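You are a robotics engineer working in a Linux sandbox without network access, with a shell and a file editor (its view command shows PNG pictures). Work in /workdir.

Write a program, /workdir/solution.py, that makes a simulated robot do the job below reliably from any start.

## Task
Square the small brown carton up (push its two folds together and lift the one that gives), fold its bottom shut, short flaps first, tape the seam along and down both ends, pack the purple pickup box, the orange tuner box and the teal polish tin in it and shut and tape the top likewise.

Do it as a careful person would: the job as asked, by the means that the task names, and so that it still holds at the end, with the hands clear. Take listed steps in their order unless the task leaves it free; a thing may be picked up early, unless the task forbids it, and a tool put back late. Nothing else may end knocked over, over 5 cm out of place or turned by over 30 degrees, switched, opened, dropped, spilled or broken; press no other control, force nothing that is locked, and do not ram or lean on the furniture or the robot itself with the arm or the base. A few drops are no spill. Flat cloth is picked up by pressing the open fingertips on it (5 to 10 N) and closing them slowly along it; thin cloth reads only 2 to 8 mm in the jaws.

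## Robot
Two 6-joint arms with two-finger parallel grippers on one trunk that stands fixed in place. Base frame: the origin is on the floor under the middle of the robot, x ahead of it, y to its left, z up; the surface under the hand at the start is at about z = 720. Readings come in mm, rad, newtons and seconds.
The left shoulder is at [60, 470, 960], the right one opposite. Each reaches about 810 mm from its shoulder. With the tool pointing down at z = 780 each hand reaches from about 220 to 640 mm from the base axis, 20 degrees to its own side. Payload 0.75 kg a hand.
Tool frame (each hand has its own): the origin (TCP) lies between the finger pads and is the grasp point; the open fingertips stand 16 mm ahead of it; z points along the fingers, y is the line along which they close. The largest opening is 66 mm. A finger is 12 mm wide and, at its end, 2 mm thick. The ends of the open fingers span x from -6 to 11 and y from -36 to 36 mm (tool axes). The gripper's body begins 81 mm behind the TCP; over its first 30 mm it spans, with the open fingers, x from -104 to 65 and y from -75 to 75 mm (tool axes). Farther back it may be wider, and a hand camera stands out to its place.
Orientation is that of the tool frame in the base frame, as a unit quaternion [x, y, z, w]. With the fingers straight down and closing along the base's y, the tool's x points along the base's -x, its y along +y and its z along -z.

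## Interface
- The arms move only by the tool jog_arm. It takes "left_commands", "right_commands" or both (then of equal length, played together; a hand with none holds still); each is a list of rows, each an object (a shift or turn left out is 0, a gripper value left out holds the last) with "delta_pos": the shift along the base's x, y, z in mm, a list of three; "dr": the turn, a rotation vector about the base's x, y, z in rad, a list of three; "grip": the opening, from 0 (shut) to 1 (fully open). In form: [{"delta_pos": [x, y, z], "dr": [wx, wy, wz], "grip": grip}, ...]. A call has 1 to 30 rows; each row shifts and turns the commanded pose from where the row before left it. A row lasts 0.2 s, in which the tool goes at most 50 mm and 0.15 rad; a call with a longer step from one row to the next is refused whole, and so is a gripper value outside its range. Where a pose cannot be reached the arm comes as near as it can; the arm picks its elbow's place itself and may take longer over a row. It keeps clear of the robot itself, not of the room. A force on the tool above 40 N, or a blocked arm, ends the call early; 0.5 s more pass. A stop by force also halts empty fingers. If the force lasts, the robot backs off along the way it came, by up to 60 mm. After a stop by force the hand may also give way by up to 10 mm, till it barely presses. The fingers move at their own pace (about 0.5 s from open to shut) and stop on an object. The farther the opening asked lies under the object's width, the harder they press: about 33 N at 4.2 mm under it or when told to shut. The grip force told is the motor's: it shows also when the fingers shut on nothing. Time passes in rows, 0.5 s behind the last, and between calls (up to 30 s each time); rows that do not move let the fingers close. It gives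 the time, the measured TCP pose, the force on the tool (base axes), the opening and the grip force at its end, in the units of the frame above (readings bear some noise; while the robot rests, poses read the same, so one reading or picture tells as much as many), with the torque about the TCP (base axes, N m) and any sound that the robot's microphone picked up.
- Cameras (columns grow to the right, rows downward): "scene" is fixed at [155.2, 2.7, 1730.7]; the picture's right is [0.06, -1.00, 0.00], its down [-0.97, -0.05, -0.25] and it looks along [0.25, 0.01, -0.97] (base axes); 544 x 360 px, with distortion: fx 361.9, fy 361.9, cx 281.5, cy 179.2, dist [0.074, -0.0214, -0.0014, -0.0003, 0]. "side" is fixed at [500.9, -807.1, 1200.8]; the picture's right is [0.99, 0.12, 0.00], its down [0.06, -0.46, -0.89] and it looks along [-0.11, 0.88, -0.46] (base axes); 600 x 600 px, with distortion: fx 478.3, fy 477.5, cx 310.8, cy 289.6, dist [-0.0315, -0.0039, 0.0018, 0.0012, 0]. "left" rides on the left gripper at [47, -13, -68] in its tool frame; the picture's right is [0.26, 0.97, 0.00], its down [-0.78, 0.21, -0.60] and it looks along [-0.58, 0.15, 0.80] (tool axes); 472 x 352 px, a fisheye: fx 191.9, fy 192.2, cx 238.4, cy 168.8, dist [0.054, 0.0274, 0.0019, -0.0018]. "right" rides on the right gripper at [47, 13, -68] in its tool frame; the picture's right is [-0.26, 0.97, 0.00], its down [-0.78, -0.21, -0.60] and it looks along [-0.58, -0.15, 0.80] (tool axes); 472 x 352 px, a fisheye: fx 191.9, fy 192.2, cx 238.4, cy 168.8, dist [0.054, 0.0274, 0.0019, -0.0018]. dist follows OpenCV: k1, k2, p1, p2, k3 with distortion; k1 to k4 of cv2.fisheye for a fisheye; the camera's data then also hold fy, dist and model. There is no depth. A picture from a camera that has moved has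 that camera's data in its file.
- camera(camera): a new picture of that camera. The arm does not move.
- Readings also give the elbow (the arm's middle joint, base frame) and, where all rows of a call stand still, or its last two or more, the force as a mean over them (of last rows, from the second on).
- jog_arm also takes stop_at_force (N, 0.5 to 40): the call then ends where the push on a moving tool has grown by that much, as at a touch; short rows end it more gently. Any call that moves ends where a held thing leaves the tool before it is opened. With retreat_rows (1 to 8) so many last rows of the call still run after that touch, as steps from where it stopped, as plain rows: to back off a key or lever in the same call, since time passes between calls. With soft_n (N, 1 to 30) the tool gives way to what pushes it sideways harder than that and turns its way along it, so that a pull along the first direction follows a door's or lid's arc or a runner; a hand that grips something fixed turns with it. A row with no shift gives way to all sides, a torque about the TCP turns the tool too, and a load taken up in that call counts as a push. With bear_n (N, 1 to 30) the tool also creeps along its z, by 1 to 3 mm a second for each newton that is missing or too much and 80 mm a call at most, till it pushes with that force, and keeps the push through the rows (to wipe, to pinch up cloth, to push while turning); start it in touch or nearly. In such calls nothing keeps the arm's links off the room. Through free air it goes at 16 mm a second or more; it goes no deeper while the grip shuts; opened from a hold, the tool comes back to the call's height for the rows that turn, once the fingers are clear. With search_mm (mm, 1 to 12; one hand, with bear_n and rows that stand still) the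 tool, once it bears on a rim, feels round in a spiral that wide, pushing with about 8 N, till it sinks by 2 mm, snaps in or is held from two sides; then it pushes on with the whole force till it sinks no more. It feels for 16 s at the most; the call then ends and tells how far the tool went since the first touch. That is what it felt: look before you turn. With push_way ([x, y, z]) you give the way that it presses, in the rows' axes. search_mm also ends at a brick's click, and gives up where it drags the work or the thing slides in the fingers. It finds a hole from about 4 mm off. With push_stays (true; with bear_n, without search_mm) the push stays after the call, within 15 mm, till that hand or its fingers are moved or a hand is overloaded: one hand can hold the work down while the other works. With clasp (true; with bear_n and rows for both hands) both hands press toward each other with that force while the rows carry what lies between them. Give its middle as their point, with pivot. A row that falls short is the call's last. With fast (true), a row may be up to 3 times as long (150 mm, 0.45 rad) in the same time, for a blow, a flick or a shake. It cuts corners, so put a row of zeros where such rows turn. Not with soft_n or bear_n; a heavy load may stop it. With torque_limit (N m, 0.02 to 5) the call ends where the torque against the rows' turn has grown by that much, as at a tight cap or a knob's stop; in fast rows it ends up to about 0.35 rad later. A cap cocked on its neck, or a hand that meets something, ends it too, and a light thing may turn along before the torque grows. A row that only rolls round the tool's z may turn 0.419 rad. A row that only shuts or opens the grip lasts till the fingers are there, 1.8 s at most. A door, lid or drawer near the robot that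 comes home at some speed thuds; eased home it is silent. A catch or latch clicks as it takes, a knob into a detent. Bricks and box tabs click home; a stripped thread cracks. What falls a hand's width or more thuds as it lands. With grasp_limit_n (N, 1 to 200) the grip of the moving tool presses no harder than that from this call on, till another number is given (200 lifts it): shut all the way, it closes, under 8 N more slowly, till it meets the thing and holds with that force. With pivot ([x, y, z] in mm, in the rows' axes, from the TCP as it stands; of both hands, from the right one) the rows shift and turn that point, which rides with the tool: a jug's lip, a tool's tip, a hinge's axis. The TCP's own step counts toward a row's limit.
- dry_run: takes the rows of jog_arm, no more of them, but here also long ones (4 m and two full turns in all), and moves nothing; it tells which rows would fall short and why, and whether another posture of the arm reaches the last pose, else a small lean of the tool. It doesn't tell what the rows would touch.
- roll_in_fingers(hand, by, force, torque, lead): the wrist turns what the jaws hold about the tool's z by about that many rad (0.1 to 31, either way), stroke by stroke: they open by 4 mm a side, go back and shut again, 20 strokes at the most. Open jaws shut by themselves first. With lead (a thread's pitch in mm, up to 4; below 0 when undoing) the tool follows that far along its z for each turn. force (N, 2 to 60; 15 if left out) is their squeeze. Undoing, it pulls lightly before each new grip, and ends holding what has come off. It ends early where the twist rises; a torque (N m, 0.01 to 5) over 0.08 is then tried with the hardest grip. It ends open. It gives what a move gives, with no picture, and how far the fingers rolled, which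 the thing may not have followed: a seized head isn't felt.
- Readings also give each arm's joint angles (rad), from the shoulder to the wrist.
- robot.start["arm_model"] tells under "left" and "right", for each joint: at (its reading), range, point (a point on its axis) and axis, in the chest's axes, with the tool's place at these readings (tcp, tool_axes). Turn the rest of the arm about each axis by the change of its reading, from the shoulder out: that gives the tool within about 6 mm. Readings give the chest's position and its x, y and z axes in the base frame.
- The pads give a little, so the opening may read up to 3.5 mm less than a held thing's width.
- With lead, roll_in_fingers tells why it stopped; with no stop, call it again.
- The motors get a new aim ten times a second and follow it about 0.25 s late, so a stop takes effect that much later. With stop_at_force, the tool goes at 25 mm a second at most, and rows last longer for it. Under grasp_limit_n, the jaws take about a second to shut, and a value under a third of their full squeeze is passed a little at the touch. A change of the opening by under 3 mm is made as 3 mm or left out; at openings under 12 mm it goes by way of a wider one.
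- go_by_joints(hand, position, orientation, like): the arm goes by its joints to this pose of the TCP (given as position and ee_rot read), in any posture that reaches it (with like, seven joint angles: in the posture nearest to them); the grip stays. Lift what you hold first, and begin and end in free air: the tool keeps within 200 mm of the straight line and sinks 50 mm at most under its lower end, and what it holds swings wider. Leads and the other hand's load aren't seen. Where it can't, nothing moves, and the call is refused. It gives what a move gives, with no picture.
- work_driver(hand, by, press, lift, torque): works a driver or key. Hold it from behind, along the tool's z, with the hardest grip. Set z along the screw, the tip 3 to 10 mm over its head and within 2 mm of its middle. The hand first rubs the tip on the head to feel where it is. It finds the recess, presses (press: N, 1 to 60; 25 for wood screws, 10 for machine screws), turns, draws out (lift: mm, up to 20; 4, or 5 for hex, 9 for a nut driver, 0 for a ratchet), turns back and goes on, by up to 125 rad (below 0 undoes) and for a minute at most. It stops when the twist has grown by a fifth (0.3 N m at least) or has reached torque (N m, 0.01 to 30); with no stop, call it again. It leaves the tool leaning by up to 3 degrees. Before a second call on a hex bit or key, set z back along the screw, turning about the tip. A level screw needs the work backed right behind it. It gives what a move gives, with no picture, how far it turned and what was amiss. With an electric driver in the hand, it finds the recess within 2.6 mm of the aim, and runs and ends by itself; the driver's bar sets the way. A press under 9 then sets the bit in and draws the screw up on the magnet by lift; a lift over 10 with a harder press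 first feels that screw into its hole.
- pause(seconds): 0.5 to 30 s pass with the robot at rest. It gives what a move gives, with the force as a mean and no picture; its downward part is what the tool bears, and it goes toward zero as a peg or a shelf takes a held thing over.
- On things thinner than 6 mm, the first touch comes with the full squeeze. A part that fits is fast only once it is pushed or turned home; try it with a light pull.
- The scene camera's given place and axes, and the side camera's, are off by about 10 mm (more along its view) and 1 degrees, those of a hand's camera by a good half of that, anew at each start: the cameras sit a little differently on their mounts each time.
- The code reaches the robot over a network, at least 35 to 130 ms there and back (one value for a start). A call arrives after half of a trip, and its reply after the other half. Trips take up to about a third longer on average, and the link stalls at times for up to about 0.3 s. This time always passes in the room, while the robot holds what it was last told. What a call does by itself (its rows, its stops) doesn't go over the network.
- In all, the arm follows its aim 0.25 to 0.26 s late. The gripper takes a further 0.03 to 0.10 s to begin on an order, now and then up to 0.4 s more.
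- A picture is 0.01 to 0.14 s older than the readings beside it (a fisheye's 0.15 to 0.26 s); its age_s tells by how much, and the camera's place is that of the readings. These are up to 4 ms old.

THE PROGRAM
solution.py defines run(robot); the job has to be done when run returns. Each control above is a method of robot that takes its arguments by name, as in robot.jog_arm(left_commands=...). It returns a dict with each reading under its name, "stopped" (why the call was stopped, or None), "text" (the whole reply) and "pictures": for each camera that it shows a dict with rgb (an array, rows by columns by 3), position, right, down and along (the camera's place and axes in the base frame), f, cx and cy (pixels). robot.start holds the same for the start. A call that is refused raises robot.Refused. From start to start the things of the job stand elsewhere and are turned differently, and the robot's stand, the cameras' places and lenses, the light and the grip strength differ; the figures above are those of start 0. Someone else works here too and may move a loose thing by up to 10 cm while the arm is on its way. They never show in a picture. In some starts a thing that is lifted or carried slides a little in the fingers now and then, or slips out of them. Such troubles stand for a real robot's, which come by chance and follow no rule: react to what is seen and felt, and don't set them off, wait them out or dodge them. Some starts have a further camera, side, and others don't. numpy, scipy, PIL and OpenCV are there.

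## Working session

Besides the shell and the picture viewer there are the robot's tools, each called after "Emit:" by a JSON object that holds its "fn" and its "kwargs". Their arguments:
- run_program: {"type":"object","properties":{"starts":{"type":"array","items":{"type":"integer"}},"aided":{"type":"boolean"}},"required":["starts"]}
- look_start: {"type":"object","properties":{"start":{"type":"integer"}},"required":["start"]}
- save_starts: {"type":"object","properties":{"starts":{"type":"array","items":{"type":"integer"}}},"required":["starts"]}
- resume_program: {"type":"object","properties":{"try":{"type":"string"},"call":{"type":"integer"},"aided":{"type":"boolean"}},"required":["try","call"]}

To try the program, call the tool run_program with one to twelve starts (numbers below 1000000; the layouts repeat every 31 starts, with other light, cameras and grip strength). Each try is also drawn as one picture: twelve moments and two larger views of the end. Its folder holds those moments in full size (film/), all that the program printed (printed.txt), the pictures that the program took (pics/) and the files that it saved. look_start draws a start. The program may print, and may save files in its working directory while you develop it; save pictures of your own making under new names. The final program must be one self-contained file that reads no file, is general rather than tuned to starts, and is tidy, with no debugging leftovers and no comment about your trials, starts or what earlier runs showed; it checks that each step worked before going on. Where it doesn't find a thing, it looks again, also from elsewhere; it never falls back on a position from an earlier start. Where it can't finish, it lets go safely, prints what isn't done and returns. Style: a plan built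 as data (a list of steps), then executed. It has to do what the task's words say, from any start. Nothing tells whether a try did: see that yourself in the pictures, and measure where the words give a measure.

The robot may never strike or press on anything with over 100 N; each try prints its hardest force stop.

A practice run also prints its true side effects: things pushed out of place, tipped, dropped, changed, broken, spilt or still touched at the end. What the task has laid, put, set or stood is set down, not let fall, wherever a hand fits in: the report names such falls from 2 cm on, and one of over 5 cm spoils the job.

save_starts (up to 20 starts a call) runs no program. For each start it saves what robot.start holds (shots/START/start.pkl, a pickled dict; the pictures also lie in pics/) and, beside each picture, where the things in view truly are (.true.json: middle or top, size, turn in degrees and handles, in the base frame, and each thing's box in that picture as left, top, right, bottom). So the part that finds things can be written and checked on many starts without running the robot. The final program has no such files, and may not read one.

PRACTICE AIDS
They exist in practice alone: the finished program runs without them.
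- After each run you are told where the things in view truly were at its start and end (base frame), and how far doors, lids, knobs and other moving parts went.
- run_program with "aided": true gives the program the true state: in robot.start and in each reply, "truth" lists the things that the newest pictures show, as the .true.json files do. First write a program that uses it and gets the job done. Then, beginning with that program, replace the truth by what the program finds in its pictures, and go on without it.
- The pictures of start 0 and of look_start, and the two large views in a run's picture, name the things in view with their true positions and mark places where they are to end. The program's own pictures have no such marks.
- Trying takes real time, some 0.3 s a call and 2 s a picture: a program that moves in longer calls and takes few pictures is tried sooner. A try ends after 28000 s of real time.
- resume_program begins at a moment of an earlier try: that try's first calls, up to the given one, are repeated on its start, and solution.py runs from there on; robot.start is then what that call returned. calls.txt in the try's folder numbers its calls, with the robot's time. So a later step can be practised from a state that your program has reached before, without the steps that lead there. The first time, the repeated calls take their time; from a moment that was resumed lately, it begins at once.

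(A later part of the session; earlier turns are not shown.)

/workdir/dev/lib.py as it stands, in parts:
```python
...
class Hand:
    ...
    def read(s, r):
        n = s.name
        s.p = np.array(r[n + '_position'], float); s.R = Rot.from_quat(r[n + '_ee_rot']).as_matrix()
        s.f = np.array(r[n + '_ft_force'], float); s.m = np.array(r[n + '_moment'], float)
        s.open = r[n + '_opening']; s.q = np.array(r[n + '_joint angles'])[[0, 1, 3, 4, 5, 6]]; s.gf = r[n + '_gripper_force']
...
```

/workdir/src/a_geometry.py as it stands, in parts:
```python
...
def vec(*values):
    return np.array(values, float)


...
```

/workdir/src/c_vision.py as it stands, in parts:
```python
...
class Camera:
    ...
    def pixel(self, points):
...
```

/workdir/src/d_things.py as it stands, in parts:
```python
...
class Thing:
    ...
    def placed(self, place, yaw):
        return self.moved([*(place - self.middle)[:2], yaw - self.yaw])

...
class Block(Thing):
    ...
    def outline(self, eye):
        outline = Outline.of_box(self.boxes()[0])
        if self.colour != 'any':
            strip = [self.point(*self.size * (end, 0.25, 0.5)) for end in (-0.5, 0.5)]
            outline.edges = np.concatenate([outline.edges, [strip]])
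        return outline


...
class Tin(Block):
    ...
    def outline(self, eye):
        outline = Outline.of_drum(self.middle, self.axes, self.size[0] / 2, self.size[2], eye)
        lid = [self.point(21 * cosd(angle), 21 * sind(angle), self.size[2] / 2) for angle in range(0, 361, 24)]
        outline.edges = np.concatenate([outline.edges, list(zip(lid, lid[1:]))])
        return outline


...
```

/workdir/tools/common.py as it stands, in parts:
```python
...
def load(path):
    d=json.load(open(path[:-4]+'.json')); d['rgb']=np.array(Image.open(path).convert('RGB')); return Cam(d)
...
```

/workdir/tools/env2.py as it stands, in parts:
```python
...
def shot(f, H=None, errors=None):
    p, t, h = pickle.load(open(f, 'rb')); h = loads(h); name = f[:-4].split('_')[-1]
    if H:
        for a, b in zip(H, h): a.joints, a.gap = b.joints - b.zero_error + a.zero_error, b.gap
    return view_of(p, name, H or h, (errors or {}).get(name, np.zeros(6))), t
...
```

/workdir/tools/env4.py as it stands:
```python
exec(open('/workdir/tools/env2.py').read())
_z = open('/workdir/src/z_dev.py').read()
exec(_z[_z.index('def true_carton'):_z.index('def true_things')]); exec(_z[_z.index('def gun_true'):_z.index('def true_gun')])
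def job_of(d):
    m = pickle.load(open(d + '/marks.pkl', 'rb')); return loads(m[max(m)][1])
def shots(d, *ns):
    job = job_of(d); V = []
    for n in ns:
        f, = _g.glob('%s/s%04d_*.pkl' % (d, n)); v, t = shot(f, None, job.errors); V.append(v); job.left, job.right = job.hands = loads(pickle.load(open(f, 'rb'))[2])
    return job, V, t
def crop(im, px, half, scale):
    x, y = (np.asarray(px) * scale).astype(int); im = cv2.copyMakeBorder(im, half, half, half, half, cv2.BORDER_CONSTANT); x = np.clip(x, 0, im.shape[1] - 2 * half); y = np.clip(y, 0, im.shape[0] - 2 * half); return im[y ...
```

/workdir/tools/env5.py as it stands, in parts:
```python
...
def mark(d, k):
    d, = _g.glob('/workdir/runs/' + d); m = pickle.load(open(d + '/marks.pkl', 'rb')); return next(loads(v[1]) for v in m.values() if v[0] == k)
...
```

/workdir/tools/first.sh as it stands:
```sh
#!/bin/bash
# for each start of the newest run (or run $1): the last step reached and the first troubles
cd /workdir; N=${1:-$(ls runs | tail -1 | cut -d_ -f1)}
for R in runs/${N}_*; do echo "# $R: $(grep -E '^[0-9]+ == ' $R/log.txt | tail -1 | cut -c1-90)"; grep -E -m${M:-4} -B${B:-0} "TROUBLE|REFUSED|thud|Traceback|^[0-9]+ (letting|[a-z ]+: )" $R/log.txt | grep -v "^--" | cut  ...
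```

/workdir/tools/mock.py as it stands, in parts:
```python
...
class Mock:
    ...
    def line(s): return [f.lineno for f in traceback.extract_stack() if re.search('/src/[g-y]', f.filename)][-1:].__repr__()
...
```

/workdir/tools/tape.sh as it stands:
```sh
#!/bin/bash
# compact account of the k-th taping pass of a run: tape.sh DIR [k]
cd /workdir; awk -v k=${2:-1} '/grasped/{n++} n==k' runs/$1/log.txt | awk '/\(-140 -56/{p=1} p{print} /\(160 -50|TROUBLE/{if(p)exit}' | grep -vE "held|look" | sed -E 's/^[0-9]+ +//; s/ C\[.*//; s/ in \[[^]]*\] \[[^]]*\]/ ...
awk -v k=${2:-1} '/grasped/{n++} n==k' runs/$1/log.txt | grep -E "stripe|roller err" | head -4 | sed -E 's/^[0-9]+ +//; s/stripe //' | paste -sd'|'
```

Emit:
{"fn": "run_program", "kwargs": {"starts": [33,35,37,41,43,44], "aided": true}}

```text
start 33: the program ran to its end; ended at 931 s after 506 calls; force stops 1, the hardest at 40 N; side effects: none; picture: runs/080_start33/film.png
truly, at the start (base frame, mm): small brown carton middle [508.0, -153.0, 722.0], turned -134.0 degrees; purple pickup box middle [534.0, 310.0, 749.0], turned 31.0 degrees; small brown carton inside top [476.0, -122.0, 793.0], turned -134.0 degrees; orange tuner box middle [579.0, 226.0, 751.0], turned 24.0 degrees; teal polish tin middle [624.0, 142.0, 754.0], turned 28.0 degrees; small brown carton back bottom flap middle [349.0, -194.0, 731.0], turned to 0.0 degrees (shut 90.0, open 0.0); small brown carton right bottom flap middle [328.0, -223.0, 724.0], turned to -0.0 degrees (shut 90.0, open 0.0); small brown carton back wall middle [412.0, -254.0, 731.0], turned to 178.0 degrees (shut 90.0, open 0.0); small brown carton front bottom flap middle [446.0, -93.0, 722.0], turned to 0.0 degrees (shut 90.0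, open 0.0); order board middle [579.0, 226.0, 724.0], turned 28.0 degrees; small brown carton left bottom flap middle [473.0, -70.0, 728.0], turned to 0.0 degrees (shut 90.0, open 0.0); small brown carton left wall middle [533.0, -127.0, 728.0], turned to 2.0 degrees (shut 90.0, open 0.0); small brown carton back top flap middle [475.0, -313.0, 731.0], turned to 0.0 degrees (shut 90.0, open 0.0); small brown carton front top flap middle [571.0, -212.0, 722.0], turned to 0.0 degrees (shut 90.0, open 0.0); small brown carton left top flap middle [592.0, -184.0, 728.0], turned to 0.0 degrees (shut 90.0, open 0.0)
truly, at the end (base frame, mm): small brown carton middle [432.0, -105.0, 841.0], turned 131.0 degrees; purple pickup box middle [534.0, 310.0, 749.0], turned 31.0 degrees; small brown carton inside top [378.0, -153.0, 886.0], turned 131.0 degrees; orange tuner box middle [579.0, 226.0, 751.0], turned 24.0 degrees; teal polish tin middle [624.0, 142.0, 754.0], turned 28.0 degrees; red tape gun middle [491.0, -487.0, 749.0], turned 13.0 degrees; small brown carton left bottom flap middle [424.0, -203.0, 888.0], turned to 90.0 degrees (shut 90.0, open 0.0); small brown carton back bottom flap middle [347.0, -172.0, 892.0], turned to 90.3 degrees (shut 90.0, open 0.0); small brown carton back wall middle [320.0, -196.0, 841.0], turned to 92.6 degrees (shut 90.0, open 0.0); small brown carton left wall middle [446.0, -231.0, 841.0], turned to 87.4 degrees (shut 90.0, open 0.0)
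truly, parts that move: small brown carton back bottom flap turns from 90 (shut) to 0 (open) degrees: 0 at the start, -1.1 to 90.4 on the way, 90.3 at the end; small brown carton right bottom flap turns from 90 (shut) to 0 (open) degrees: -0 at the start, -4.9 to 116.3 on the way, 90 at the end; small brown carton back wall turns from 90 (shut) to 0 (open) degrees: 178 at the start, 45 to 178 on the way, 92.6 at the end; small brown carton front bottom flap turns from 90 (shut) to 0 (open) degrees: 0 at the start, 0 to 90.3 on the way, 90.3 at the end; small brown carton left bottom flap turns from 90 (shut) to 0 (open) degrees: 0 at the start, -3.9 to 124.3 on the way, 90 at the end; small brown carton left wall turns from 90 (shut) to 0 (open) degrees: 2 at the start, 2 to 135 on the way, 87.4 at the end; small brown carton back top flap turns from 90 (shut) to 0 (open) degrees: 0 at the start, -0.5 to 4.2 on the way, 0.9 at the end; small brown carton front top flap turns from 90 (shut) to 0 (open) degrees: 0 at the start, -3.1 to 1.7 on the way, 0.3 at the end

start 35: the program ran to its end; ended at 317 s after 157 calls; force stops 0; side effects: none; picture: runs/080_start35/film.png
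truly, at the start (base frame, mm): small brown carton middle [426.0, 6.0, 722.0], turned -77.0 degrees; purple pickup box middle [571.0, 234.0, 749.0], turned -83.0 degrees; small brown carton inside top [383.0, -4.0, 793.0], turned -77.0 degrees; orange tuner box middle [476.0, 228.0, 751.0], turned -90.0 degrees; teal polish tin middle [381.0, 221.0, 754.0], turned -86.0 degrees; small brown carton back bottom flap middle [373.0, -150.0, 731.0], turned to 0.0 degrees (shut 90.0, open 0.0); small brown carton front bottom flap middle [342.0, -14.0, 722.0], turned to 0.0 degrees (shut 90.0, open 0.0); small brown carton left bottom flap middle [338.0, 21.0, 728.0], turned to 0.0 degrees (shut 90.0, open 0.0); small brown carton back wall middle [457.0, -131.0, 731.0], turned to 178.0 degrees (shut 90.0, open 0.0); small brown carton right bottom flap middle [385.0, -183.0, 724.0], turned to -0.0 degrees (shut 90.0, open 0.0); small brown carton left wall middle [418.0, 40.0, 728.0], turned to 2.0 degrees (shut 90.0, open 0.0); small brown carton right wall middle [465.0, -165.0, 724.0], turned to 2.0 degrees (shut 90.0, open 0.0); small brown carton back top flap middle [542.0, -111.0, 731.0], turned to 0.0 degrees (shut 90.0, open 0.0); order board middle [476.0, 228.0, 724.0], turned -86.0 degrees; small brown carton front top flap middle [510.0, 25.0, 722.0], turned to 0.0 degrees (shut 90.0, open 0.0); small brown carton left top flap middle [499.0, 58.0, 728.0], turned to 0.0 degrees (shut 90.0, open 0.0)
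truly, at the end (base frame, mm): purple pickup box middle [575.0, 239.0, 749.0], turned -87.0 degrees; small brown carton inside top [381.0, 61.0, 793.0], turned -92.0 degrees; orange tuner box middle [480.0, 240.0, 751.0], turned -94.0 degrees; teal polish tin middle [385.0, 240.0, 754.0], turned -90.0 degrees; red tape gun middle [441.0, -362.0, 749.0], turned -10.0 degrees
truly, parts that move: small brown carton back bottom flap turns from 90 (shut) to 0 (open) degrees: 0 at the start, 0 to 0.1 on the way, 0.1 at the end; small brown carton front bottom flap turns from 90 (shut) to 0 (open) degrees: 0 at the start, 0 to 0 on the way, 0 at the end; small brown carton left bottom flap turns from 90 (shut) to 0 (open) degrees: 0 at the start, 0 to 0.2 on the way, 0.2 at the end; small brown carton back wall turns from 90 (shut) to 0 (open) degrees: 178 at the start, 178 to 178 on the way, 178 at the end; small brown carton right bottom flap turns from 90 (shut) to 0 (open) degrees: -0 at the start, -0 to -0 on the way, 0 at the end; small brown carton left wall turns from 90 (shut) to 0 (open) degrees: 2 at the start, 2 to 2 on the way, 2 at the end; small brown carton right wall turns from 90 (shut) to 0 (open) degrees: 2 at the start, 2 to 2 on the way, 2 at the end; small brown carton back top flap turns from 90 (shut) to 0 (open) degrees: 0 at the start, 0 to 0.5 on the way, 0.5 at the end

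start 37: the program ran to its end; ended at 948 s after 499 calls; force stops 4, the hardest at 48 N; side effects: none; picture: runs/080_start37/film.png
truly, at the start (base frame, mm): small brown carton middle [307.0, -4.0, 722.0], turned -53.0 degrees; purple pickup box middle [401.0, 432.0, 749.0], turned 6.0 degrees; small brown carton inside top [271.0, -31.0, 793.0], turned -53.0 degrees; orange tuner box middle [406.0, 337.0, 751.0], turned -1.0 degrees; teal polish tin middle [411.0, 242.0, 754.0], turned 3.0 degrees; small brown carton left wall middle [285.0, 24.0, 728.0], turned to 2.0 degrees (shut 90.0, open 0.0); small brown carton left top flap middle [351.0, 74.0, 728.0], turned to 0.0 degrees (shut 90.0, open 0.0); small brown carton front top flap middle [375.0, 48.0, 722.0], turned to 0.0 degrees (shut 90.0, open 0.0); order board middle [406.0, 337.0, 724.0], turned 3.0 degrees; small brown carton back wall middle [391.0, -115.0, 731.0], turned to 178.0 degrees (shut 90.0, open 0.0); small brown carton back top flap middle [460.0, -63.0, 731.0], turned to 0.0 degrees (shut 90.0, open 0.0); small brown carton left bottom flap middle [220.0, -26.0, 728.0], turned to 0.0 degrees (shut 90.0, open 0.0); small brown carton front bottom flap middle [238.0, -56.0, 722.0], turned to 0.0 degrees (shut 90.0, open 0.0); small brown carton right wall middle [412.0, -143.0, 724.0], turned to 2.0 degrees (shut 90.0, open 0.0); small brown carton right top flap middle [478.0, -93.0, 724.0], turned to -0.0 degrees (shut 90.0, open 0.0); small brown carton back bottom flap middle [322.0, -168.0, 731.0], turned to 0.0 degrees (shut 90.0, open 0.0)
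truly, at the end (base frame, mm): small brown carton middle [545.0, -200.0, 841.0], turned 178.0 degrees; purple pickup box middle [401.0, 432.0, 749.0], turned 6.0 degrees; small brown carton inside top [542.0, -272.0, 886.0], turned 178.0 degrees; orange tuner box middle [406.0, 337.0, 751.0], turned -1.0 degrees; teal polish tin middle [411.0, 242.0, 754.0], turned 3.0 degrees; small brown carton back bottom flap middle [539.0, -315.0, 914.0], turned to 52.6 degrees (shut 90.0, open 0.0); small brown carton right bottom flap middle [470.0, -270.0, 890.0], turned to 87.5 degrees (shut 90.0, open 0.0); small brown carton right wall middle [435.0, -268.0, 841.0], turned to 89.2 degrees (shut 90.0, open 0.0); small brown carton back wall middle [538.0, -344.0, 841.0], turned to 90.8 degrees (shut 90.0, open 0.0); order board middle [406.0, 337.0, 724.0], turned 3.0 degrees
truly, parts that move: small brown carton left wall turns from 90 (shut) to 0 (open) degrees: 2 at the start, 2 to 135 on the way, 89.2 at the end; small brown carton left top flap turns from 90 (shut) to 0 (open) degrees: 0 at the start, 0 to 0.4 on the way, 0 at the end; small brown carton front top flap turns from 90 (shut) to 0 (open) degrees: 0 at the start, -2.2 to 4.7 on the way, 1.7 at the end; small brown carton back wall turns from 90 (shut) to 0 (open) degrees: 178 at the start, 45 to 178 on the way, 90.8 at the end; small brown carton back top flap turns from 90 (shut) to 0 (open) degrees: 0 at the start, -4.6 to 3.5 on the way, -1.2 at the end; small brown carton left bottom flap turns from 90 (shut) to 0 (open) degrees: 0 at the start, -3.8 to 124.1 on the way, 87.1 at the end; small brown carton front bottom flap turns from 90 (shut) to 0 (open) degrees: 0 at the start, -0.1 to 90.3 on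 the way, 47.3 at the end; small brown carton right wall turns from 90 (shut) to 0 (open) degrees: 2 at the start, 2 to 135 on the way, 89.2 at the end

start 41: the program ran to its end; ended at 1653 s after 945 calls; force stops 0; side effects: none; picture: runs/080_start41/film.png
truly, at the start (base frame, mm): small brown carton middle [395.0, -124.0, 722.0], turned -119.0 degrees; purple pickup box middle [549.0, 118.0, 749.0], turned -113.0 degrees; small brown carton inside top [356.0, -102.0, 793.0], turned -119.0 degrees; orange tuner box middle [464.0, 160.0, 751.0], turned -120.0 degrees; teal polish tin middle [379.0, 202.0, 754.0], turned -116.0 degrees; order board middle [464.0, 160.0, 724.0], turned -116.0 degrees; small brown carton back bottom flap middle [252.0, -204.0, 731.0], turned to 0.0 degrees (shut 90.0, open 0.0); small brown carton back wall middle [328.0, -246.0, 731.0], turned to 178.0 degrees (shut 90.0, open 0.0); small brown carton front bottom flap middle [320.0, -82.0, 722.0], turned to 0.0 degrees (shut 90.0, open 0.0); small brown carton left bottom flap middle [340.0, -53.0, 728.0], turned to 0.0 degrees (shut 90.0, open 0.0); small brown carton left wall middle [412.0, -93.0, 728.0], turned to 2.0 degrees (shut 90.0, open 0.0); small brown carton right bottom flap middle [238.0, -237.0, 724.0], turned to -0.0 degrees (shut 90.0, open 0.0); small brown carton right wall middle [310.0, -277.0, 724.0], turned to 2.0 degrees (shut 90.0, open 0.0); small brown carton back top flap middle [403.0, -288.0, 731.0], turned to 0.0 degrees (shut 90.0, open 0.0); small brown carton front top flap middle [471.0, -166.0, 722.0], turned to 0.0 degrees (shut 90.0, open 0.0); small brown carton left top flap middle [484.0, -133.0, 728.0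], turned to 0.0 degrees (shut 90.0, open 0.0)
truly, at the end (base frame, mm): small brown carton middle [350.0, -213.0, 772.0], turned 133.0 degrees; purple pickup box middle [453.0, -192.0, 747.0], turned -140.0 degrees; small brown carton inside top [402.0, -164.0, 728.0], turned 133.0 degrees; teal polish tin middle [412.0, -140.0, 748.0], turned -127.0 degrees; red tape gun middle [453.0, -449.0, 749.0], turned -28.0 degrees; small brown carton front top flap middle [371.0, -194.0, 845.0], turned to 53.0 degrees (shut 90.0, open 0.0)
truly, parts that move: small brown carton back bottom flap turns from 90 (shut) to 0 (open) degrees: 0 at the start, -1.2 to 90.3 on the way, 90 at the end; small brown carton back wall turns from 90 (shut) to 0 (open) degrees: 178 at the start, 45 to 178 on the way, 92.8 at the end; small brown carton front bottom flap turns from 90 (shut) to 0 (open) degrees: 0 at the start, 0 to 90.3 on the way, 90 at the end; small brown carton left bottom flap turns from 90 (shut) to 0 (open) degrees: 0 at the start, -4.8 to 124.6 on the way, 89.7 at the end; small brown carton left wall turns from 90 (shut) to 0 (open) degrees: 2 at the start, 2 to 135 on the way, 87.2 at the end; small brown carton right bottom flap turns from 90 (shut) to 0 (open) degrees: -0 at the start, -5.2 to 122.7 on the way, 89.7 at the end; small brown carton right wall turns from 90 (shut) to 0 (open) degrees: 2 at the start, 2 to 135 on the way, 87.2 at the end; small brown carton back top flap turns from 90 (shut) to 0 (open) degrees: 0 at the start, -0.8 to 90.3 on the way, 53 at the end

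start 43: the program ran to its end; ended at 1100 s after 612 calls; force stops 0; side effects: none; picture: runs/080_start43/film.png
truly, at the start (base frame, mm): small brown carton middle [362.0, -113.0, 722.0], turned -62.0 degrees; purple pickup box middle [330.0, 100.0, 749.0], turned -169.0 degrees; small brown carton inside top [322.0, -134.0, 793.0], turned -62.0 degrees; orange tuner box middle [316.0, 194.0, 751.0], turned -176.0 degrees; teal polish tin middle [302.0, 288.0, 754.0], turned -172.0 degrees; small brown carton back wall middle [427.0, -237.0, 731.0], turned to 178.0 degrees (shut 90.0, open 0.0); small brown carton left wall middle [345.0, -82.0, 728.0], turned to 2.0 degrees (shut 90.0, open 0.0); small brown carton back bottom flap middle [351.0, -277.0, 731.0], turned to 0.0 degrees (shut 90.0, open 0.0); small brown carton front bottom flap middle [285.0, -154.0, 722.0], turned to 0.0 degrees (shut 90.0, open 0.0); order board middle [316.0, 194.0, 724.0], turned -172.0 degrees; small brown carton back top flap middle [503.0, -197.0, 731.0], turned to 0.0 degrees (shut 90.0, open 0.0); small brown carton left bottom flap middle [272.0, -121.0, 728.0], turned to 0.0 degrees (shut 90.0, open 0.0); small brown carton right wall middle [444.0, -268.0, 724.0], turned to 2.0 degrees (shut 90.0, open 0.0); small brown carton front top flap middle [438.0, -73.0, 722.0], turned to 0.0 degrees (shut 90.0, open 0.0); small brown carton left top flap middle [418.0, -44.0, 728.0], turned to 0.0 degrees (shut 90.0, open 0.0); small brown carton right bottom flap middle [371.0, -306.0, 724.0], turned to -0.0 degrees (shut 90.0, open 0.0)
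truly, at the end (base frame, mm): small brown carton middle [356.0, -244.0, 772.0], turned 127.0 degrees; purple pickup box middle [455.0, -247.0, 747.0], turned -142.0 degrees; small brown carton inside top [414.0, -201.0, 728.0], turned 127.0 degrees; orange tuner box middle [381.0, -142.0, 750.0], turned -140.0 degrees; teal polish tin middle [238.0, -24.0, 745.0], turned -172.0 degrees; red tape gun middle [368.0, -461.0, 749.0], turned -18.0 degrees; small brown carton front top flap middle [356.0, -244.0, 859.0], turned to 1.0 degrees (shut 90.0, open 0.0); small brown carton left top flap middle [476.0, -285.0, 855.0], turned to -0.1 degrees (shut 90.0, open 0.0)
truly, parts that move: small brown carton back wall turns from 90 (shut) to 0 (open) degrees: 178 at the start, 45 to 178 on the way, 92.3 at the end; small brown carton left wall turns from 90 (shut) to 0 (open) degrees: 2 at the start, 2 to 135 on the way, 87.7 at the end; small brown carton back bottom flap turns from 90 (shut) to 0 (open) degrees: 0 at the start, -0.7 to 90.3 on the way, 90.2 at the end; small brown carton front bottom flap turns from 90 (shut) to 0 (open) degrees: 0 at the start, 0 to 90.3 on the way, 90.2 at the end; small brown carton back top flap turns from 90 (shut) to 0 (open) degrees: 0 at the start, -3.6 to 1.9 on the way, -1.3 at the end; small brown carton left bottom flap turns from 90 (shut) to 0 (open) degrees: 0 at the start, -3.9 to 124.2 on the way, 89.9 at the end; small brown carton right wall turns from 90 (shut) to 0 (open) degrees: 2 at the start, 2 to 135 on the way, 87.7 at the end; small brown carton front top flap turns from 90 (shut) to 0 (open) degrees: 0 at the start, -0.7 to 2.5 on the way, 1 at the end

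start 44: the program ran to its end; ended at 594 s after 321 calls; force stops 1, the hardest at 61 N; side effects: none; picture: runs/080_start44/film.png
truly, at the start (base frame, mm): purple pickup box middle [378.0, 175.0, 749.0], turned 77.0 degrees; small brown carton inside top [395.0, -149.0, 793.0], turned -103.0 degrees; orange tuner box middle [470.0, 148.0, 751.0], turned 70.0 degrees; teal polish tin middle [561.0, 122.0, 754.0], turned 74.0 degrees; small brown carton left bottom flap middle [366.0, -107.0, 728.0], turned to 0.0 degrees (shut 90.0, open 0.0); small brown carton front bottom flap middle [354.0, -140.0, 722.0], turned to 0.0 degrees (shut 90.0, open 0.0); small brown carton left wall middle [446.0, -125.0, 728.0], turned to 2.0 degrees (shut 90.0, open 0.0); small brown carton back bottom flap middle [324.0, -277.0, 731.0], turned to 0.0 degrees (shut 90.0, open 0.0); order board middle [470.0, 148.0, 724.0], turned 74.0 degrees; small brown carton back wall middle [408.0, -296.0, 731.0], turned to 178.0 degrees (shut 90.0, open 0.0); small brown carton right bottom flap middle [320.0, -312.0, 724.0], turned to -0.0 degrees (shut 90.0, open 0.0); small brown carton left top flap middle [527.0, -143.0, 728.0], turned to 0.0 degrees (shut 90.0, open 0.0); small brown carton front top flap middle [523.0, -178.0, 722.0], turned to 0.0 degrees (shut 90.0, open 0.0); small brown carton right wall middle [400.0, -330.0, 724.0], turned to 2.0 degrees (shut 90.0, open 0.0); small brown carton back top flap middle [492.0, -314.0, 731.0], turned to 0.0 degrees (shut 90.0, open 0.0); small brown carton right top flap middle [481.0, -348.0, 724.0], turned to -0.0 degrees (shut 90.0, open 0.0)
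truly, at the end (base frame, mm): small brown carton middle [434.0, -103.0, 841.0], turned 131.0 degrees; purple pickup box middle [378.0, 175.0, 749.0], turned 77.0 degrees; small brown carton inside top [380.0, -151.0, 886.0], turned 131.0 degrees; orange tuner box middle [470.0, 148.0, 751.0], turned 70.0 degrees; teal polish tin middle [561.0, 122.0, 754.0], turned 74.0 degrees; red tape gun middle [399.0, -547.0, 749.0], turned -6.0 degrees; small brown carton back bottom flap middle [342.0, -175.0, 915.0], turned to 50.7 degrees (shut 90.0, open 0.0); small brown carton left bottom flap middle [426.0, -201.0, 889.0], turned to 88.6 degrees (shut 90.0, open 0.0); small brown carton back wall middle [322.0, -193.0, 841.0], turned to 92.8 degrees (shut 90.0, open 0.0); small brown carton left wall middle [448.0, -229.0, 841.0], turned to 87.2 degrees (shut 90.0, open 0.0)
truly, parts that move: small brown carton left bottom flap turns from 90 (shut) to 0 (open) degrees: 0 at the start, -2.9 to 125.1 on the way, 88.6 at the end; small brown carton front bottom flap turns from 90 (shut) to 0 (open) degrees: 0 at the start, 0 to 90.3 on the way, 50.7 at the end; small brown carton left wall turns from 90 (shut) to 0 (open) degrees: 2 at the start, 2 to 135 on the way, 87.2 at the end; small brown carton back bottom flap turns from 90 (shut) to 0 (open) degrees: 0 at the start, -0.4 to 90.3 on the way, 50.7 at the end; small brown carton back wall turns from 90 (shut) to 0 (open) degrees: 178 at the start, 45 to 178 on the way, 92.8 at the end; small brown carton right bottom flap turns from 90 (shut) to 0 (open) degrees: -0 at the start, -5.1 to 121.6 on the way, 88.6 at the end; small brown carton left top flap turns from 90 (shut) to 0 (open) degrees: 0 at the start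, 0 to 0 on the way, 0 at the end; small brown carton front top flap turns from 90 (shut) to 0 (open) degrees: 0 at the start, -0.4 to 5.5 on the way, 0.5 at the end
```

```bash
cd /workdir; tools/first.sh
```

```text
# runs/080_start33: 379 == 6 leave the gun where it was t755
449 leave the gun where it was: the gun does not slide into its place
449 TROUBLE [('straighten_gun', 1926)] 
492 leave the gun where it was: stopped in row 8 (right hand): the force on the tool passed its limit at 40 N (the readings are from after the stop); the commanded pose is now the measured one
492 TROUBLE [('straighten_gun', 1920), ('grip_handle', 1860), ('settle', 372), ('move', 358)] 
# runs/080_start35: 48 == 1 square the carton up t103
84 square the carton up: the left fingers have slipped over the fold
84 TROUBLE [('square_up', 1504)] 
146 square the carton up: the carton has not opened
146 TROUBLE [('square_up', 1519)] [(135, 'teal polish tin'), (135, 'order board')]
# runs/080_start37: 320 == 5 tape the bottom t615
122 square the carton up: stopped in row 3 (right hand): the arm was blocked (hand on something outside); the commanded pose is now the measured one
122 TROUBLE [('square_up', 1509), ('move', 358), ('send', 353)] 
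438 tape the bottom: stopped in row 10 (right hand): the force on the tool passed its limit at 40 N (the readings are from after the stop); the commanded pose is now the measured one
438 TROUBLE [('tape', 2057), ('put_gun_back', 1896), ('move', 358), ('send', 353)] 
# runs/080_start41: 754 == 13 tape the top t1331
914 tape the top: the tape does not hold the seam and both ends
914 TROUBLE [('tape', 2061)] [(533, 'purple pickup box'), (666, 'purple pickup box'), (666, 'orange tuner box'), (666, 'teal polish tin')]
932 tape the top: the gun has moved
932 TROUBLE [('tape', 2054), ('take_gun', 1871), ('check', 1292)] [(533, 'purple pickup box'), (666, 'purple pickup box'), (666, 'orange tuner box'), (666, 'teal polish tin')]
# runs/080_start43: 533 == 10 pack the tin t1003
574 pack the tin: stopped in row 5 (right hand): the held thing left the tool; the commanded pose is now the measured one
574 TROUBLE [('pack', 2273), ('move', 358), ('send', 353)] [(469, 'purple pickup box')]
599 pack the tin: the tin is not between the fingers
599 TROUBLE [('pack', 2271), ('pick', 2196), ('grasp', 1254)] [(469, 'purple pickup box'), (596, 'teal polish tin')]
# runs/080_start44: 253 == 5 tape the bottom t492
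285 tape the bottom: the gun is not between the fingers
285 TROUBLE [('tape', 2054), ('take_gun', 1876), ('grip_handle', 1863), ('grasp', 1254)] 
307 tape the bottom: stopped in row 8 (right hand): the force on the tool passed its limit at 61 N (the readings are from after the stop); the commanded pose is now the measured one
307 TROUBLE [('tape', 2054), ('take_gun', 1876), ('grip_handle', 1860), ('settle', 372)] 
```

```bash
cd /workdir; tools/tape.sh 080_start33 | cut -c1-1300; awk '/== 6/{p=1} p' runs/080_start33/log.txt | cut -c1-170 | head -24; grep -E "over home| down R|grasped" runs/080_start33/log.txt | cut -c1-150; echo; awk '/== 5/{p=1} p' runs/080_start44/log.txt | grep -vE "look carton|near|shoved" | cut -c1-170 | head -16; grep -E "gauge" runs/080_start{33,44}/log.txt
```

```text
-140 -56[-138 1 -59]e[0 0 1]f0,-3|-120 -56[-120 8 -56]e[-9 0 1]f-7,-5|-120 -56[-119 7 -58]e[-4 2 3]f-9,-2 o25|rr|-120 -4[-119 5 -8]e[-1 1 1]f-9,-7 o25|-120 -4[-121 16 -12]e[0 1 1]f-2,-4|-120 26[-120 10 17]e[2 0 1]f0,-6|-85 24[-89 6 14]e[0 -1 0]f-1,-3|r|-85 11[-86 8 12]e[0 5 9]f-3,12|r|-60 11[-57 6 12]e[1 1 7]f-2,5|rr|-12 11[-11 4 11]e[0 0 7]f0,5|-12 11[-12 5 11]e[3 0 7]f0,6|rr|40 11[36 5 11]e[-4 3 5]f-2,6|r|70 11[67 3 11]e[-3 0 3]f-4,6|r|88 11[80 3 10]e[-6 -2 1]f-3,3|r|108 11[102 2 9]e[-3 0 0]f-4,4|120 13[111 1 13]e[0 2 -3]f-4,-4|144 8[130 0 14]e[-1 1 -1]f-4,-4|144 -16[134 1 -9]e[1 1 0]f-5,-5|116 -16[122 3 -19]e[14 0 -6]f8,-5|r|120 -16[121 2 -15]e[11 1 -4]f3,-3 o23|120 -16[121 1 -16]e[10 2 -4]f8,-5 o24|120 -16[121 -1 -20]e[3 2 -3]f8,-3 o26|r|120 -35[121 1 -34]e[2 -1 2]f10,-1 o26|r|120 -62[120 3 -62]e[3 -1 1]f13,-4 o26|120 -62[122 3 -63]e[1 0 2]f11,-5 o26|snap|120 -61[124 2 -60]e[5 0 4]f12,-3 o26|123 -60[129 1 -54]e[4 2 11]f11,1 o26|160 -50[174 18 -60]e[-1 -1 0]f-3,-4 o23
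look gun m0.70 n0 roller err [-2 1 -3] [2 1 1]|scene [77 80 76 77 73 72 72 72 69 69 69 68]|left [91 89 91 87 93 92 92 93 92 91 92 91]|right [80 80 81 80 80 82 81 82 84 83 83 83]
379 == 6 leave the gun where it was t755
383  look gun m0.75 n74 err [-4 5 0]
388  look gun m0.42 n171 err [-4 3 2]
402 slid R[-435 -41 -141] L92 t57 y1 in [2 4 -4] [0 -41 0] e[1 4 4] f[4 1 26] o22 C[382 -144] d-49 
410  look gun m0.78 n64 err [-3 4 0]
416  look gun m0.45 n166 err [-4 3 2]
423 slid R[-436 -42 -145] L89 t57 y0 in [5 4 -1] [0 -41 0] e[1 0 1] f[2 -1 -1] o22 C[382 -144] d-49 
431  look gun m0.78 n64 err [-3 4 0]
437  look gun m0.41 n165 err [-4 3 2]
447 slid R[-434 -46 -145] L90 t57 y0 in [-2 4 -1] [-1 -41 0] e[-1 2 1] f[2 0 12] o22 C[382 -144] d-49 
449 leave the gun where it was: the gun does not slide into its place
449 TROUBLE [('straighten_gun', 1926)] 
454  l e[-1 -1 3] f[0 0 0] r e[2 -1 1] f[1 0 -2] o52 C[382 -144 841] d-49 th87
459  look carton m0.54 n201 err [1 0 1] th0 [0 0 90 90] C[382 -144 841] d-49 th87 B[90 90 0 0]
463  look gun m0.78 n64 err [-3 5 0]
469  look gun m0.44 n163 err [-4 4 2]
477 slid R[-434 -44 -145] L90 t57 y0 in [1 4 -1] [-1 -41 1] e[-1 0 1] f[-2 3 1] o22 C[382 -144] d-49 
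485  look gun m0.79 n64 err [-3 5 0]
491  look gun m0.40 n163 err [-4 5 1]
492  ! stopped in row 8 (right hand): the force on the tool passed its limit at 40 N (the readings are from after the 
492 leave the gun where it was: stopped in row 8 (right hand): the force on the tool passed its limit at 40 N (the readings are from after the stop); the commanded pose i
492 TROUBLE [('straighten_gun', 1920), ('grip_handle', 1860), ('settle', 372), ('move', 358)] 
497  l e[0 -2 2] f[0 0 0] r e[0 0 0] f[1 0 -2] o52 C[382 -144 841] d-49 th87
501 FAILED Trouble('gave up') [] 
283 grasped 15 1 R[-471 -83 -145] L90 t57 y0 in [4 5 -2] [5 -41 -13] e[2 -2 2] f[-2 0 0] o26 C[382 -144] d-48 [51 51]
355 over home R[-450 0 -154] L19 t34 y-21 in [17 3 2] [1 -7 0] e[0 -1 -1] f[-1 -1 3] o22 C[382 -144] d-49 
360 down R[-428 -27 -145] L90 t57 y0 in [13 4 -1] [0 -42 0] e[1 -1 -2] f[1 -1 -3] o22 C[382 -144] d-49 

253 == 5 tape the bottom t492
272  look gun m0.55 n219 err [3 23 -30]
278  look gun m0.56 n310 err [7 29 -40]
285 tape the bottom: the gun is not between the fingers
285 TROUBLE [('tape', 2054), ('take_gun', 1876), ('grip_handle', 1863), ('grasp', 1254)] 
290  l e[-2 -1 8] f[0 -1 1] r e[-7 0 1] f[1 -1 -1] o0 C[378 -144 841] d-49 th87 B[51 89 51 89]
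300  look gun m0.55 n227 err [2 20 -26]
306  look gun m0.53 n316 err [1 17 -21]
307  ! stopped in row 8 (right hand): the force on the tool passed its limit at 61 N (the readings are from after the 
307 tape the bottom: stopped in row 8 (right hand): the force on the tool passed its limit at 61 N (the readings are from after the stop); the commanded pose is now the m
307 TROUBLE [('tape', 2054), ('take_gun', 1876), ('grip_handle', 1860), ('settle', 372)] 
312  l e[2 -1 14] f[0 0 0] r e[-2 2 1] f[1 -1 4] o52 C[378 -144 841] d-49 th87 B[51 89 51 89]
316 FAILED Trouble('gave up') [] 
321  l e[2 -2 12] f[0 0 0] r e[-2 2 1] f[0 0 -2] C[378 -145 841] d-49 th87 B[51 89 0 0]
runs/080_start33/log.txt:48  gauge [5.7 7 0] c[0 0 0] b[2 -1 0] p[4 -2 0] o[2 0 0] t[3 -1 0] g[-3 6 0]
runs/080_start44/log.txt:48  gauge [0.4 4 0] c[0 0 0] b[-3 -1 0] p[-2 0 1] o[-3 0 1] t[-3 1 0] g[4 23 -31]
```

```bash
cd /workdir; sed -n 20,85p src/e_sight.py; sed -n 124,150p src/e_sight.py; cat tools/env5.py; ls runs/080_start44/s02[67]* runs/080_start44/s030* | tr '\n' ' '
```

```text
        view.camera = view.given.moved(error)
    for hand in hands:
        elbow, wrist, tcp, forearm, _, tool = hand.links(hand.joints)
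        parts = gripper_parts(hand.gap, hand.side)
        for part in parts[:3] if hand is view.hand else parts:
            view.leave_out(tcp + part @ tool.T, 7 if hand is view.hand else 2)
        if hand is not view.hand:
            cube = CORNERS @ forearm.T * 36
            for a, b in ((hand.shoulder, elbow), (elbow, wrist), (wrist, tcp - tool[:, 2] * 150)):
                view.leave_out(np.concatenate([a + cube, b + cube]), 2)
    return view


def refine(things, views, spread=(12, 12, 4), blurs=(4, 3, 2, 1.5, 1, 0.8, 0.7), start=None, others=()):
    """The things moved onto their edges in the views, and how well they match there. Others may hide them."""
    count = len(spread) * len(things)
    screens = [box.corners()[BOX_FACES] for other in others for box in other.boxes()]

    def moved(values):
        return [thing.moved(by) for thing, by in zip(things, values[:count].reshape(len(things), -1))]

    def model(values):
        shown, result = moved(values), []
        for view, by in zip(views, values[count:].reshape(-1, 6)):
            outline = outline_of(shown, view.camera.place)
            result.append((view, view.camera.moved(by), Outline(outline.edges, np.concatenate([outline.faces, *screens]))))
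        return result

    wobbles = [vec(2, 2, 2, 0.4, 0.4, 0.4) * bool(view.hand and len(views) > 1) for view in views]
    spreads = np.concatenate([np.tile(spread, len(things)), *wobbles])
    result = fit(model, np.zeros(len(spreads)), spreads, blurs, None if start is None else np.r_[start, np.zeros(6 * len(views))])
    return moved(result.values), result


def best_fit(guesses, views, others=()):
    fits = (refine([rival], views, rival.spread, others=others) for guess in guesses for rival in guess.rivals())
    return max(fits, key=lambda found: found[1].score)


def sweep(thing, views, radius, yaws, count=4):
    """The few places near a thing's own that lay its outline best on edges in views from afar, with their scores."""
    dx, dy = np.meshgrid(*[np.arange(-radius, radius + 1, 3.0)] * 2)
    scores = np.zeros((len(yaws), *dx.shape))
    for view in views:
        slopes = [cv2.Sobel(view.marks, -1, *order, scale=0.2) for order in ((1, 0), (0, 1))]
        layers = []
        for angle in np.arange(0, 180, 22.5):
            size = norm(slopes[0] * cosd(angle) + slopes[1] * sind(angle)).astype(np.float32)
            size = size ** 2 / (size ** 2 + 0.07 ** 2)
            layers.append((cv2.GaussianBlur(size, (0, 0), 0.8) - cv2.GaussianBlur(size, (0, 0), 5)) * view.usable)
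        for score, yaw in zip(scores, yaws):
            outline = thing.moved([0, 0, yaw]).outline(view.camera.place)
            which, share, pixels, normals = outline.pieces(view, view.camera, 9, everywhere=True)
            points = outline.points(which, share)
            steps = [(view.camera.pixel(points + way * 40) - view.camera.pixel(points - way * 40)) / 80 for way in (X, Y)]
            for pixel, normal, a, b in zip(pixels, normals, *steps):
                layer = layers[round(azimuth(normal) / 22.5) % 8]
                score += sample(layer, pixel + dx[..., None] * a + dy[..., None] * b)
    found = []
    for _ in range(count):
        k, row, column = np.unravel_index(scores.argmax(), scores.shape)
        found.append((scores[k, row, column], thing.moved([dx[row, column], dy[row, column], yaws[k]])))
        scores[max(k - 2, 0):k + 3, max(row - 3, 0):row + 4, max(column - 3, 0):column + 4] = -np.inf
    return found


def spot(thing, view, around, radius):
    """Find a thing that lies on the table by its colours and then its edges, or None."""
    top = TABLE + 8 if isinstance(thing, Carton) else thing.middle[2] + thing.size[2] / 2 * (not isinstance(thing, Tin))
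    plain = len(thing.paint()) == 1
    yaws = [0] if isinstance(thing, Tin) else range(0, 180 if plain else 360, 4 if plain else 6)
    peaks = locate(view, thing.paint(), top, around, radius, yaws, 4.0 if plain and len(yaws) > 1 else 2.5)
    score, yaw, place = max(peaks)
    if isinstance(thing, Carton):
        guesses = [max(thing.placed(place, yaw), thing.placed(place, yaw + 180), key=lambda c: slot_depth(c, view))]
    else:
        rival = max((peak for peak in peaks if abs(wrap(peak[1] - yaw)) > 90), default=(0,))
        guesses = [thing.placed(place, yaw)] + ([thing.placed(rival[2], rival[1])] if rival[0] > 0.7 * score else [])
    (found,), result = best_fit(guesses, [view])
    return found if score > 0.3 and result.match > 0.3 else None


def find_leaflet(view):
    """A leaning wall that stands for the leaflet, set on the edge of its white face that is nearest to the robot."""
    white = cv2.morphologyEx((view.colours()['white'] * view.usable > 0.7).astype(np.uint8), cv2.MORPH_CLOSE, np.ones((5, 5)))
    _, labels, stats, _ = cv2.connectedComponentsWithStats(white)
    points = view.camera.on_level(np.argwhere(labels > 0)[:, ::-1], TABLE)
    inside = (points[:, 0] > 480) & (points[:, 0] < 1100) & (np.abs(points[:, 1]) < 650)
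    parts = labels[labels > 0]
    if inside.sum() < 300:
        return []
    hull = cv2.convexHull(points[inside & (parts == np.bincount(parts[inside]).argmax()), :2].astype(np.float32))[:, 0]
    hull = cv2.approxPolyDP(hull, 8, True)[:, 0]
exec(open('/workdir/tools/env4.py').read())
def log(*a): print(*a)
def sh(*a): pass
rg = ri = rs = sh
def mark(d, k):
    d, = _g.glob('/workdir/runs/' + d); m = pickle.load(open(d + '/marks.pkl', 'rb')); return next(loads(v[1]) for v in m.values() if v[0] == k)
def why(h, P, job, *but):
    st = in_step({h: P}, 200, 50)[h]; q, room = max((h.track(st, f) for f in (0, 1)), key=lambda r: r[1]); cl = h.clearance(q, job.obstacles('carton', *but), max(p.gap or 0 for p in P))
    k = int(np.argmax([norm(p.force) for p in st]))
    return 'room%.2f cl%d@%d/%d str%d jump%.2f q5[%d %d]' % (room, cl.min(), cl.argmin(), len(cl), norm(h.pose(q[k] + h.give(q[k], st[k])).p - h.pose(q[k]).p), np.abs(np.diff(q, axis=0)).max(), *np.degrees([q[:, 4].min(), q[:, 4].max()]))
runs/080_start44/s0267_scene.pkl runs/080_start44/s0268_side.pkl runs/080_start44/s0269_scene.pkl runs/080_start44/s0270_side.pkl runs/080_start44/s0271_scene.pkl runs/080_start44/s0272_side.pkl runs/080_start44/s0276_scene.pkl runs/080_start44/s0277_side.pkl runs/080_start44/s0278_right.pkl runs/080_start44/s0300_side.pkl runs/080_start44/s0304_scene.pkl runs/080_start44/s0305_side.pkl runs/080_start44/s0306_right.pkl runs/080_start44/s0309_scene.pkl 
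```

```bash
cd /workdir; grep -n "^def shot" -A8 tools/env[234].py | cut -c1-260; grep -n "^def draw\|^def crop\|^def sheet" -A4 tools/env*.py | cut -c1-240; cat > /tmp/g.py <<'EOF'
exec(open('/workdir/tools/env5.py').read())
job = mark('080_start44', 5); ims = []
for f in ('s0269_scene', 's0270_side', 's0278_right'):
    v, t = shot('/workdir/runs/080_start44/%s.pkl' % f, None, job.errors); T = t['red tape gun']; true = job.things['gun'].placed(vec(*T['centre']) + job.shift0, T['yaw'])
    P = pickle.load(open('/workdir/runs/080_start44/%s.pkl' % f, 'rb'))[0]['rgb'].copy(); P = cv2.resize(P, None, fx=3, fy=3, interpolation=cv2.INTER_CUBIC)
    for g, col in ((true, (0, 255, 0)), (job.things['gun'], (0, 0, 255))):
        for e in g.outline(v.camera.place).edges: a, b = (v.camera.pixel(e) * 3 + 1).astype(int); cv2.line(P, tuple(a), tuple(b), col, 1)
    c = (v.camera.pixel(true.middle) * 3).astype(int); P = cv2.copyMakeBorder(P, 300, 300, 300, 300, cv2.BORDER_CONSTANT); r = 280 if 'scene' in f else 290; ims.append(cv2.resize(P[c[1] + 300 - r:c[1] + 300 + r, c[0] + 300 - r:c[0] + 300 + r], (480, 480)))
cv2.imwrite('/workdir/view/m.png', np.hstack(ims)[..., ::-1])
EOF
python3 /tmp/g.py
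```

```text
tools/env2.py:44:def shot(f, H=None, errors=None):
tools/env2.py-45-    p, t, h = pickle.load(open(f, 'rb')); h = loads(h); name = f[:-4].split('_')[-1]
tools/env2.py-46-    if H:
tools/env2.py-47-        for a, b in zip(H, h): a.joints, a.gap = b.joints - b.zero_error + a.zero_error, b.gap
tools/env2.py-48-    return view_of(p, name, H or h, (errors or {}).get(name, np.zeros(6))), t
tools/env2.py-49-SURVEYS = sorted(_g.glob('/workdir/runs/06[12]_*'))
tools/env2.py-50-def last_truth(d): return pickle.load(open(sorted(_g.glob(d + '/s*.pkl'))[-1], 'rb'))[1]
--
tools/env4.py:6:def shots(d, *ns):
tools/env4.py-7-    job = job_of(d); V = []
tools/env4.py-8-    for n in ns:
tools/env4.py-9-        f, = _g.glob('%s/s%04d_*.pkl' % (d, n)); v, t = shot(f, None, job.errors); V.append(v); job.left, job.right = job.hands = loads(pickle.load(open(f, 'rb'))[2])
tools/env4.py-10-    return job, V, t
tools/env4.py-11-def crop(im, px, half, scale):
tools/env4.py-12-    x, y = (np.asarray(px) * scale).astype(int); im = cv2.copyMakeBorder(im, half, half, half, half, cv2.BORDER_CONSTANT); x = np.clip(x, 0, im.shape[1] - 2 * half); y = np.clip(y, 0, im.shape[0] - 2 * half); return im[y:y + 2 * half, x:x + 2 
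tools/env2.py:10:def draw(view, cam, outline, scale=2, im=None, colour=(0, 255, 255)):
tools/env2.py-11-    if im is None: im = cv2.resize(view.rgb, None, fx=scale, fy=scale, interpolation=cv2.INTER_CUBIC)
tools/env2.py-12-    _, _, px, n = outline.pieces(view, cam, 5)
tools/env2.py-13-    for p in (px + 0.5) * scale - 0.5: cv2.circle(im, (int(p[0] * 16), int(p[1] * 16)), 14, colour, -1, cv2.LINE_AA, 4)
tools/env2.py-14-    return im
tools/env2.py:15:def sheet(ims, cols, path='/workdir/view/m.png'):
tools/env2.py-16-    h = max(i.shape[0] for i in ims); w = max(i.shape[1] for i in ims); o = np.zeros((h * -(-len(ims) // cols), w * cols, 3), np.uint8)
tools/env2.py-17-    for k, i in enumerate(ims): o[k // cols * h:k // cols * h + i.shape[0], k % cols * w:k % cols * w + i.shape[1]] = i
tools/env2.py-18-    cv2.imwrite(path, o[..., ::-1])
tools/env2.py-19-def label(im, t): im = np.ascontiguousarray(im); cv2.putText(im, str(t), (3, 13), 0, 0.45, (255, 255, 0)); return im
--
tools/env4.py:11:def crop(im, px, half, scale):
tools/env4.py-12-    x, y = (np.asarray(px) * scale).astype(int); im = cv2.copyMakeBorder(im, half, half, half, half, cv2.BORDER_CONSTANT); x = np.clip(x, 0, im.shape[1] - 2 * half); y = np.clip(y, 0, im.shape[0] - 2 * half); return im[y:y 
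```

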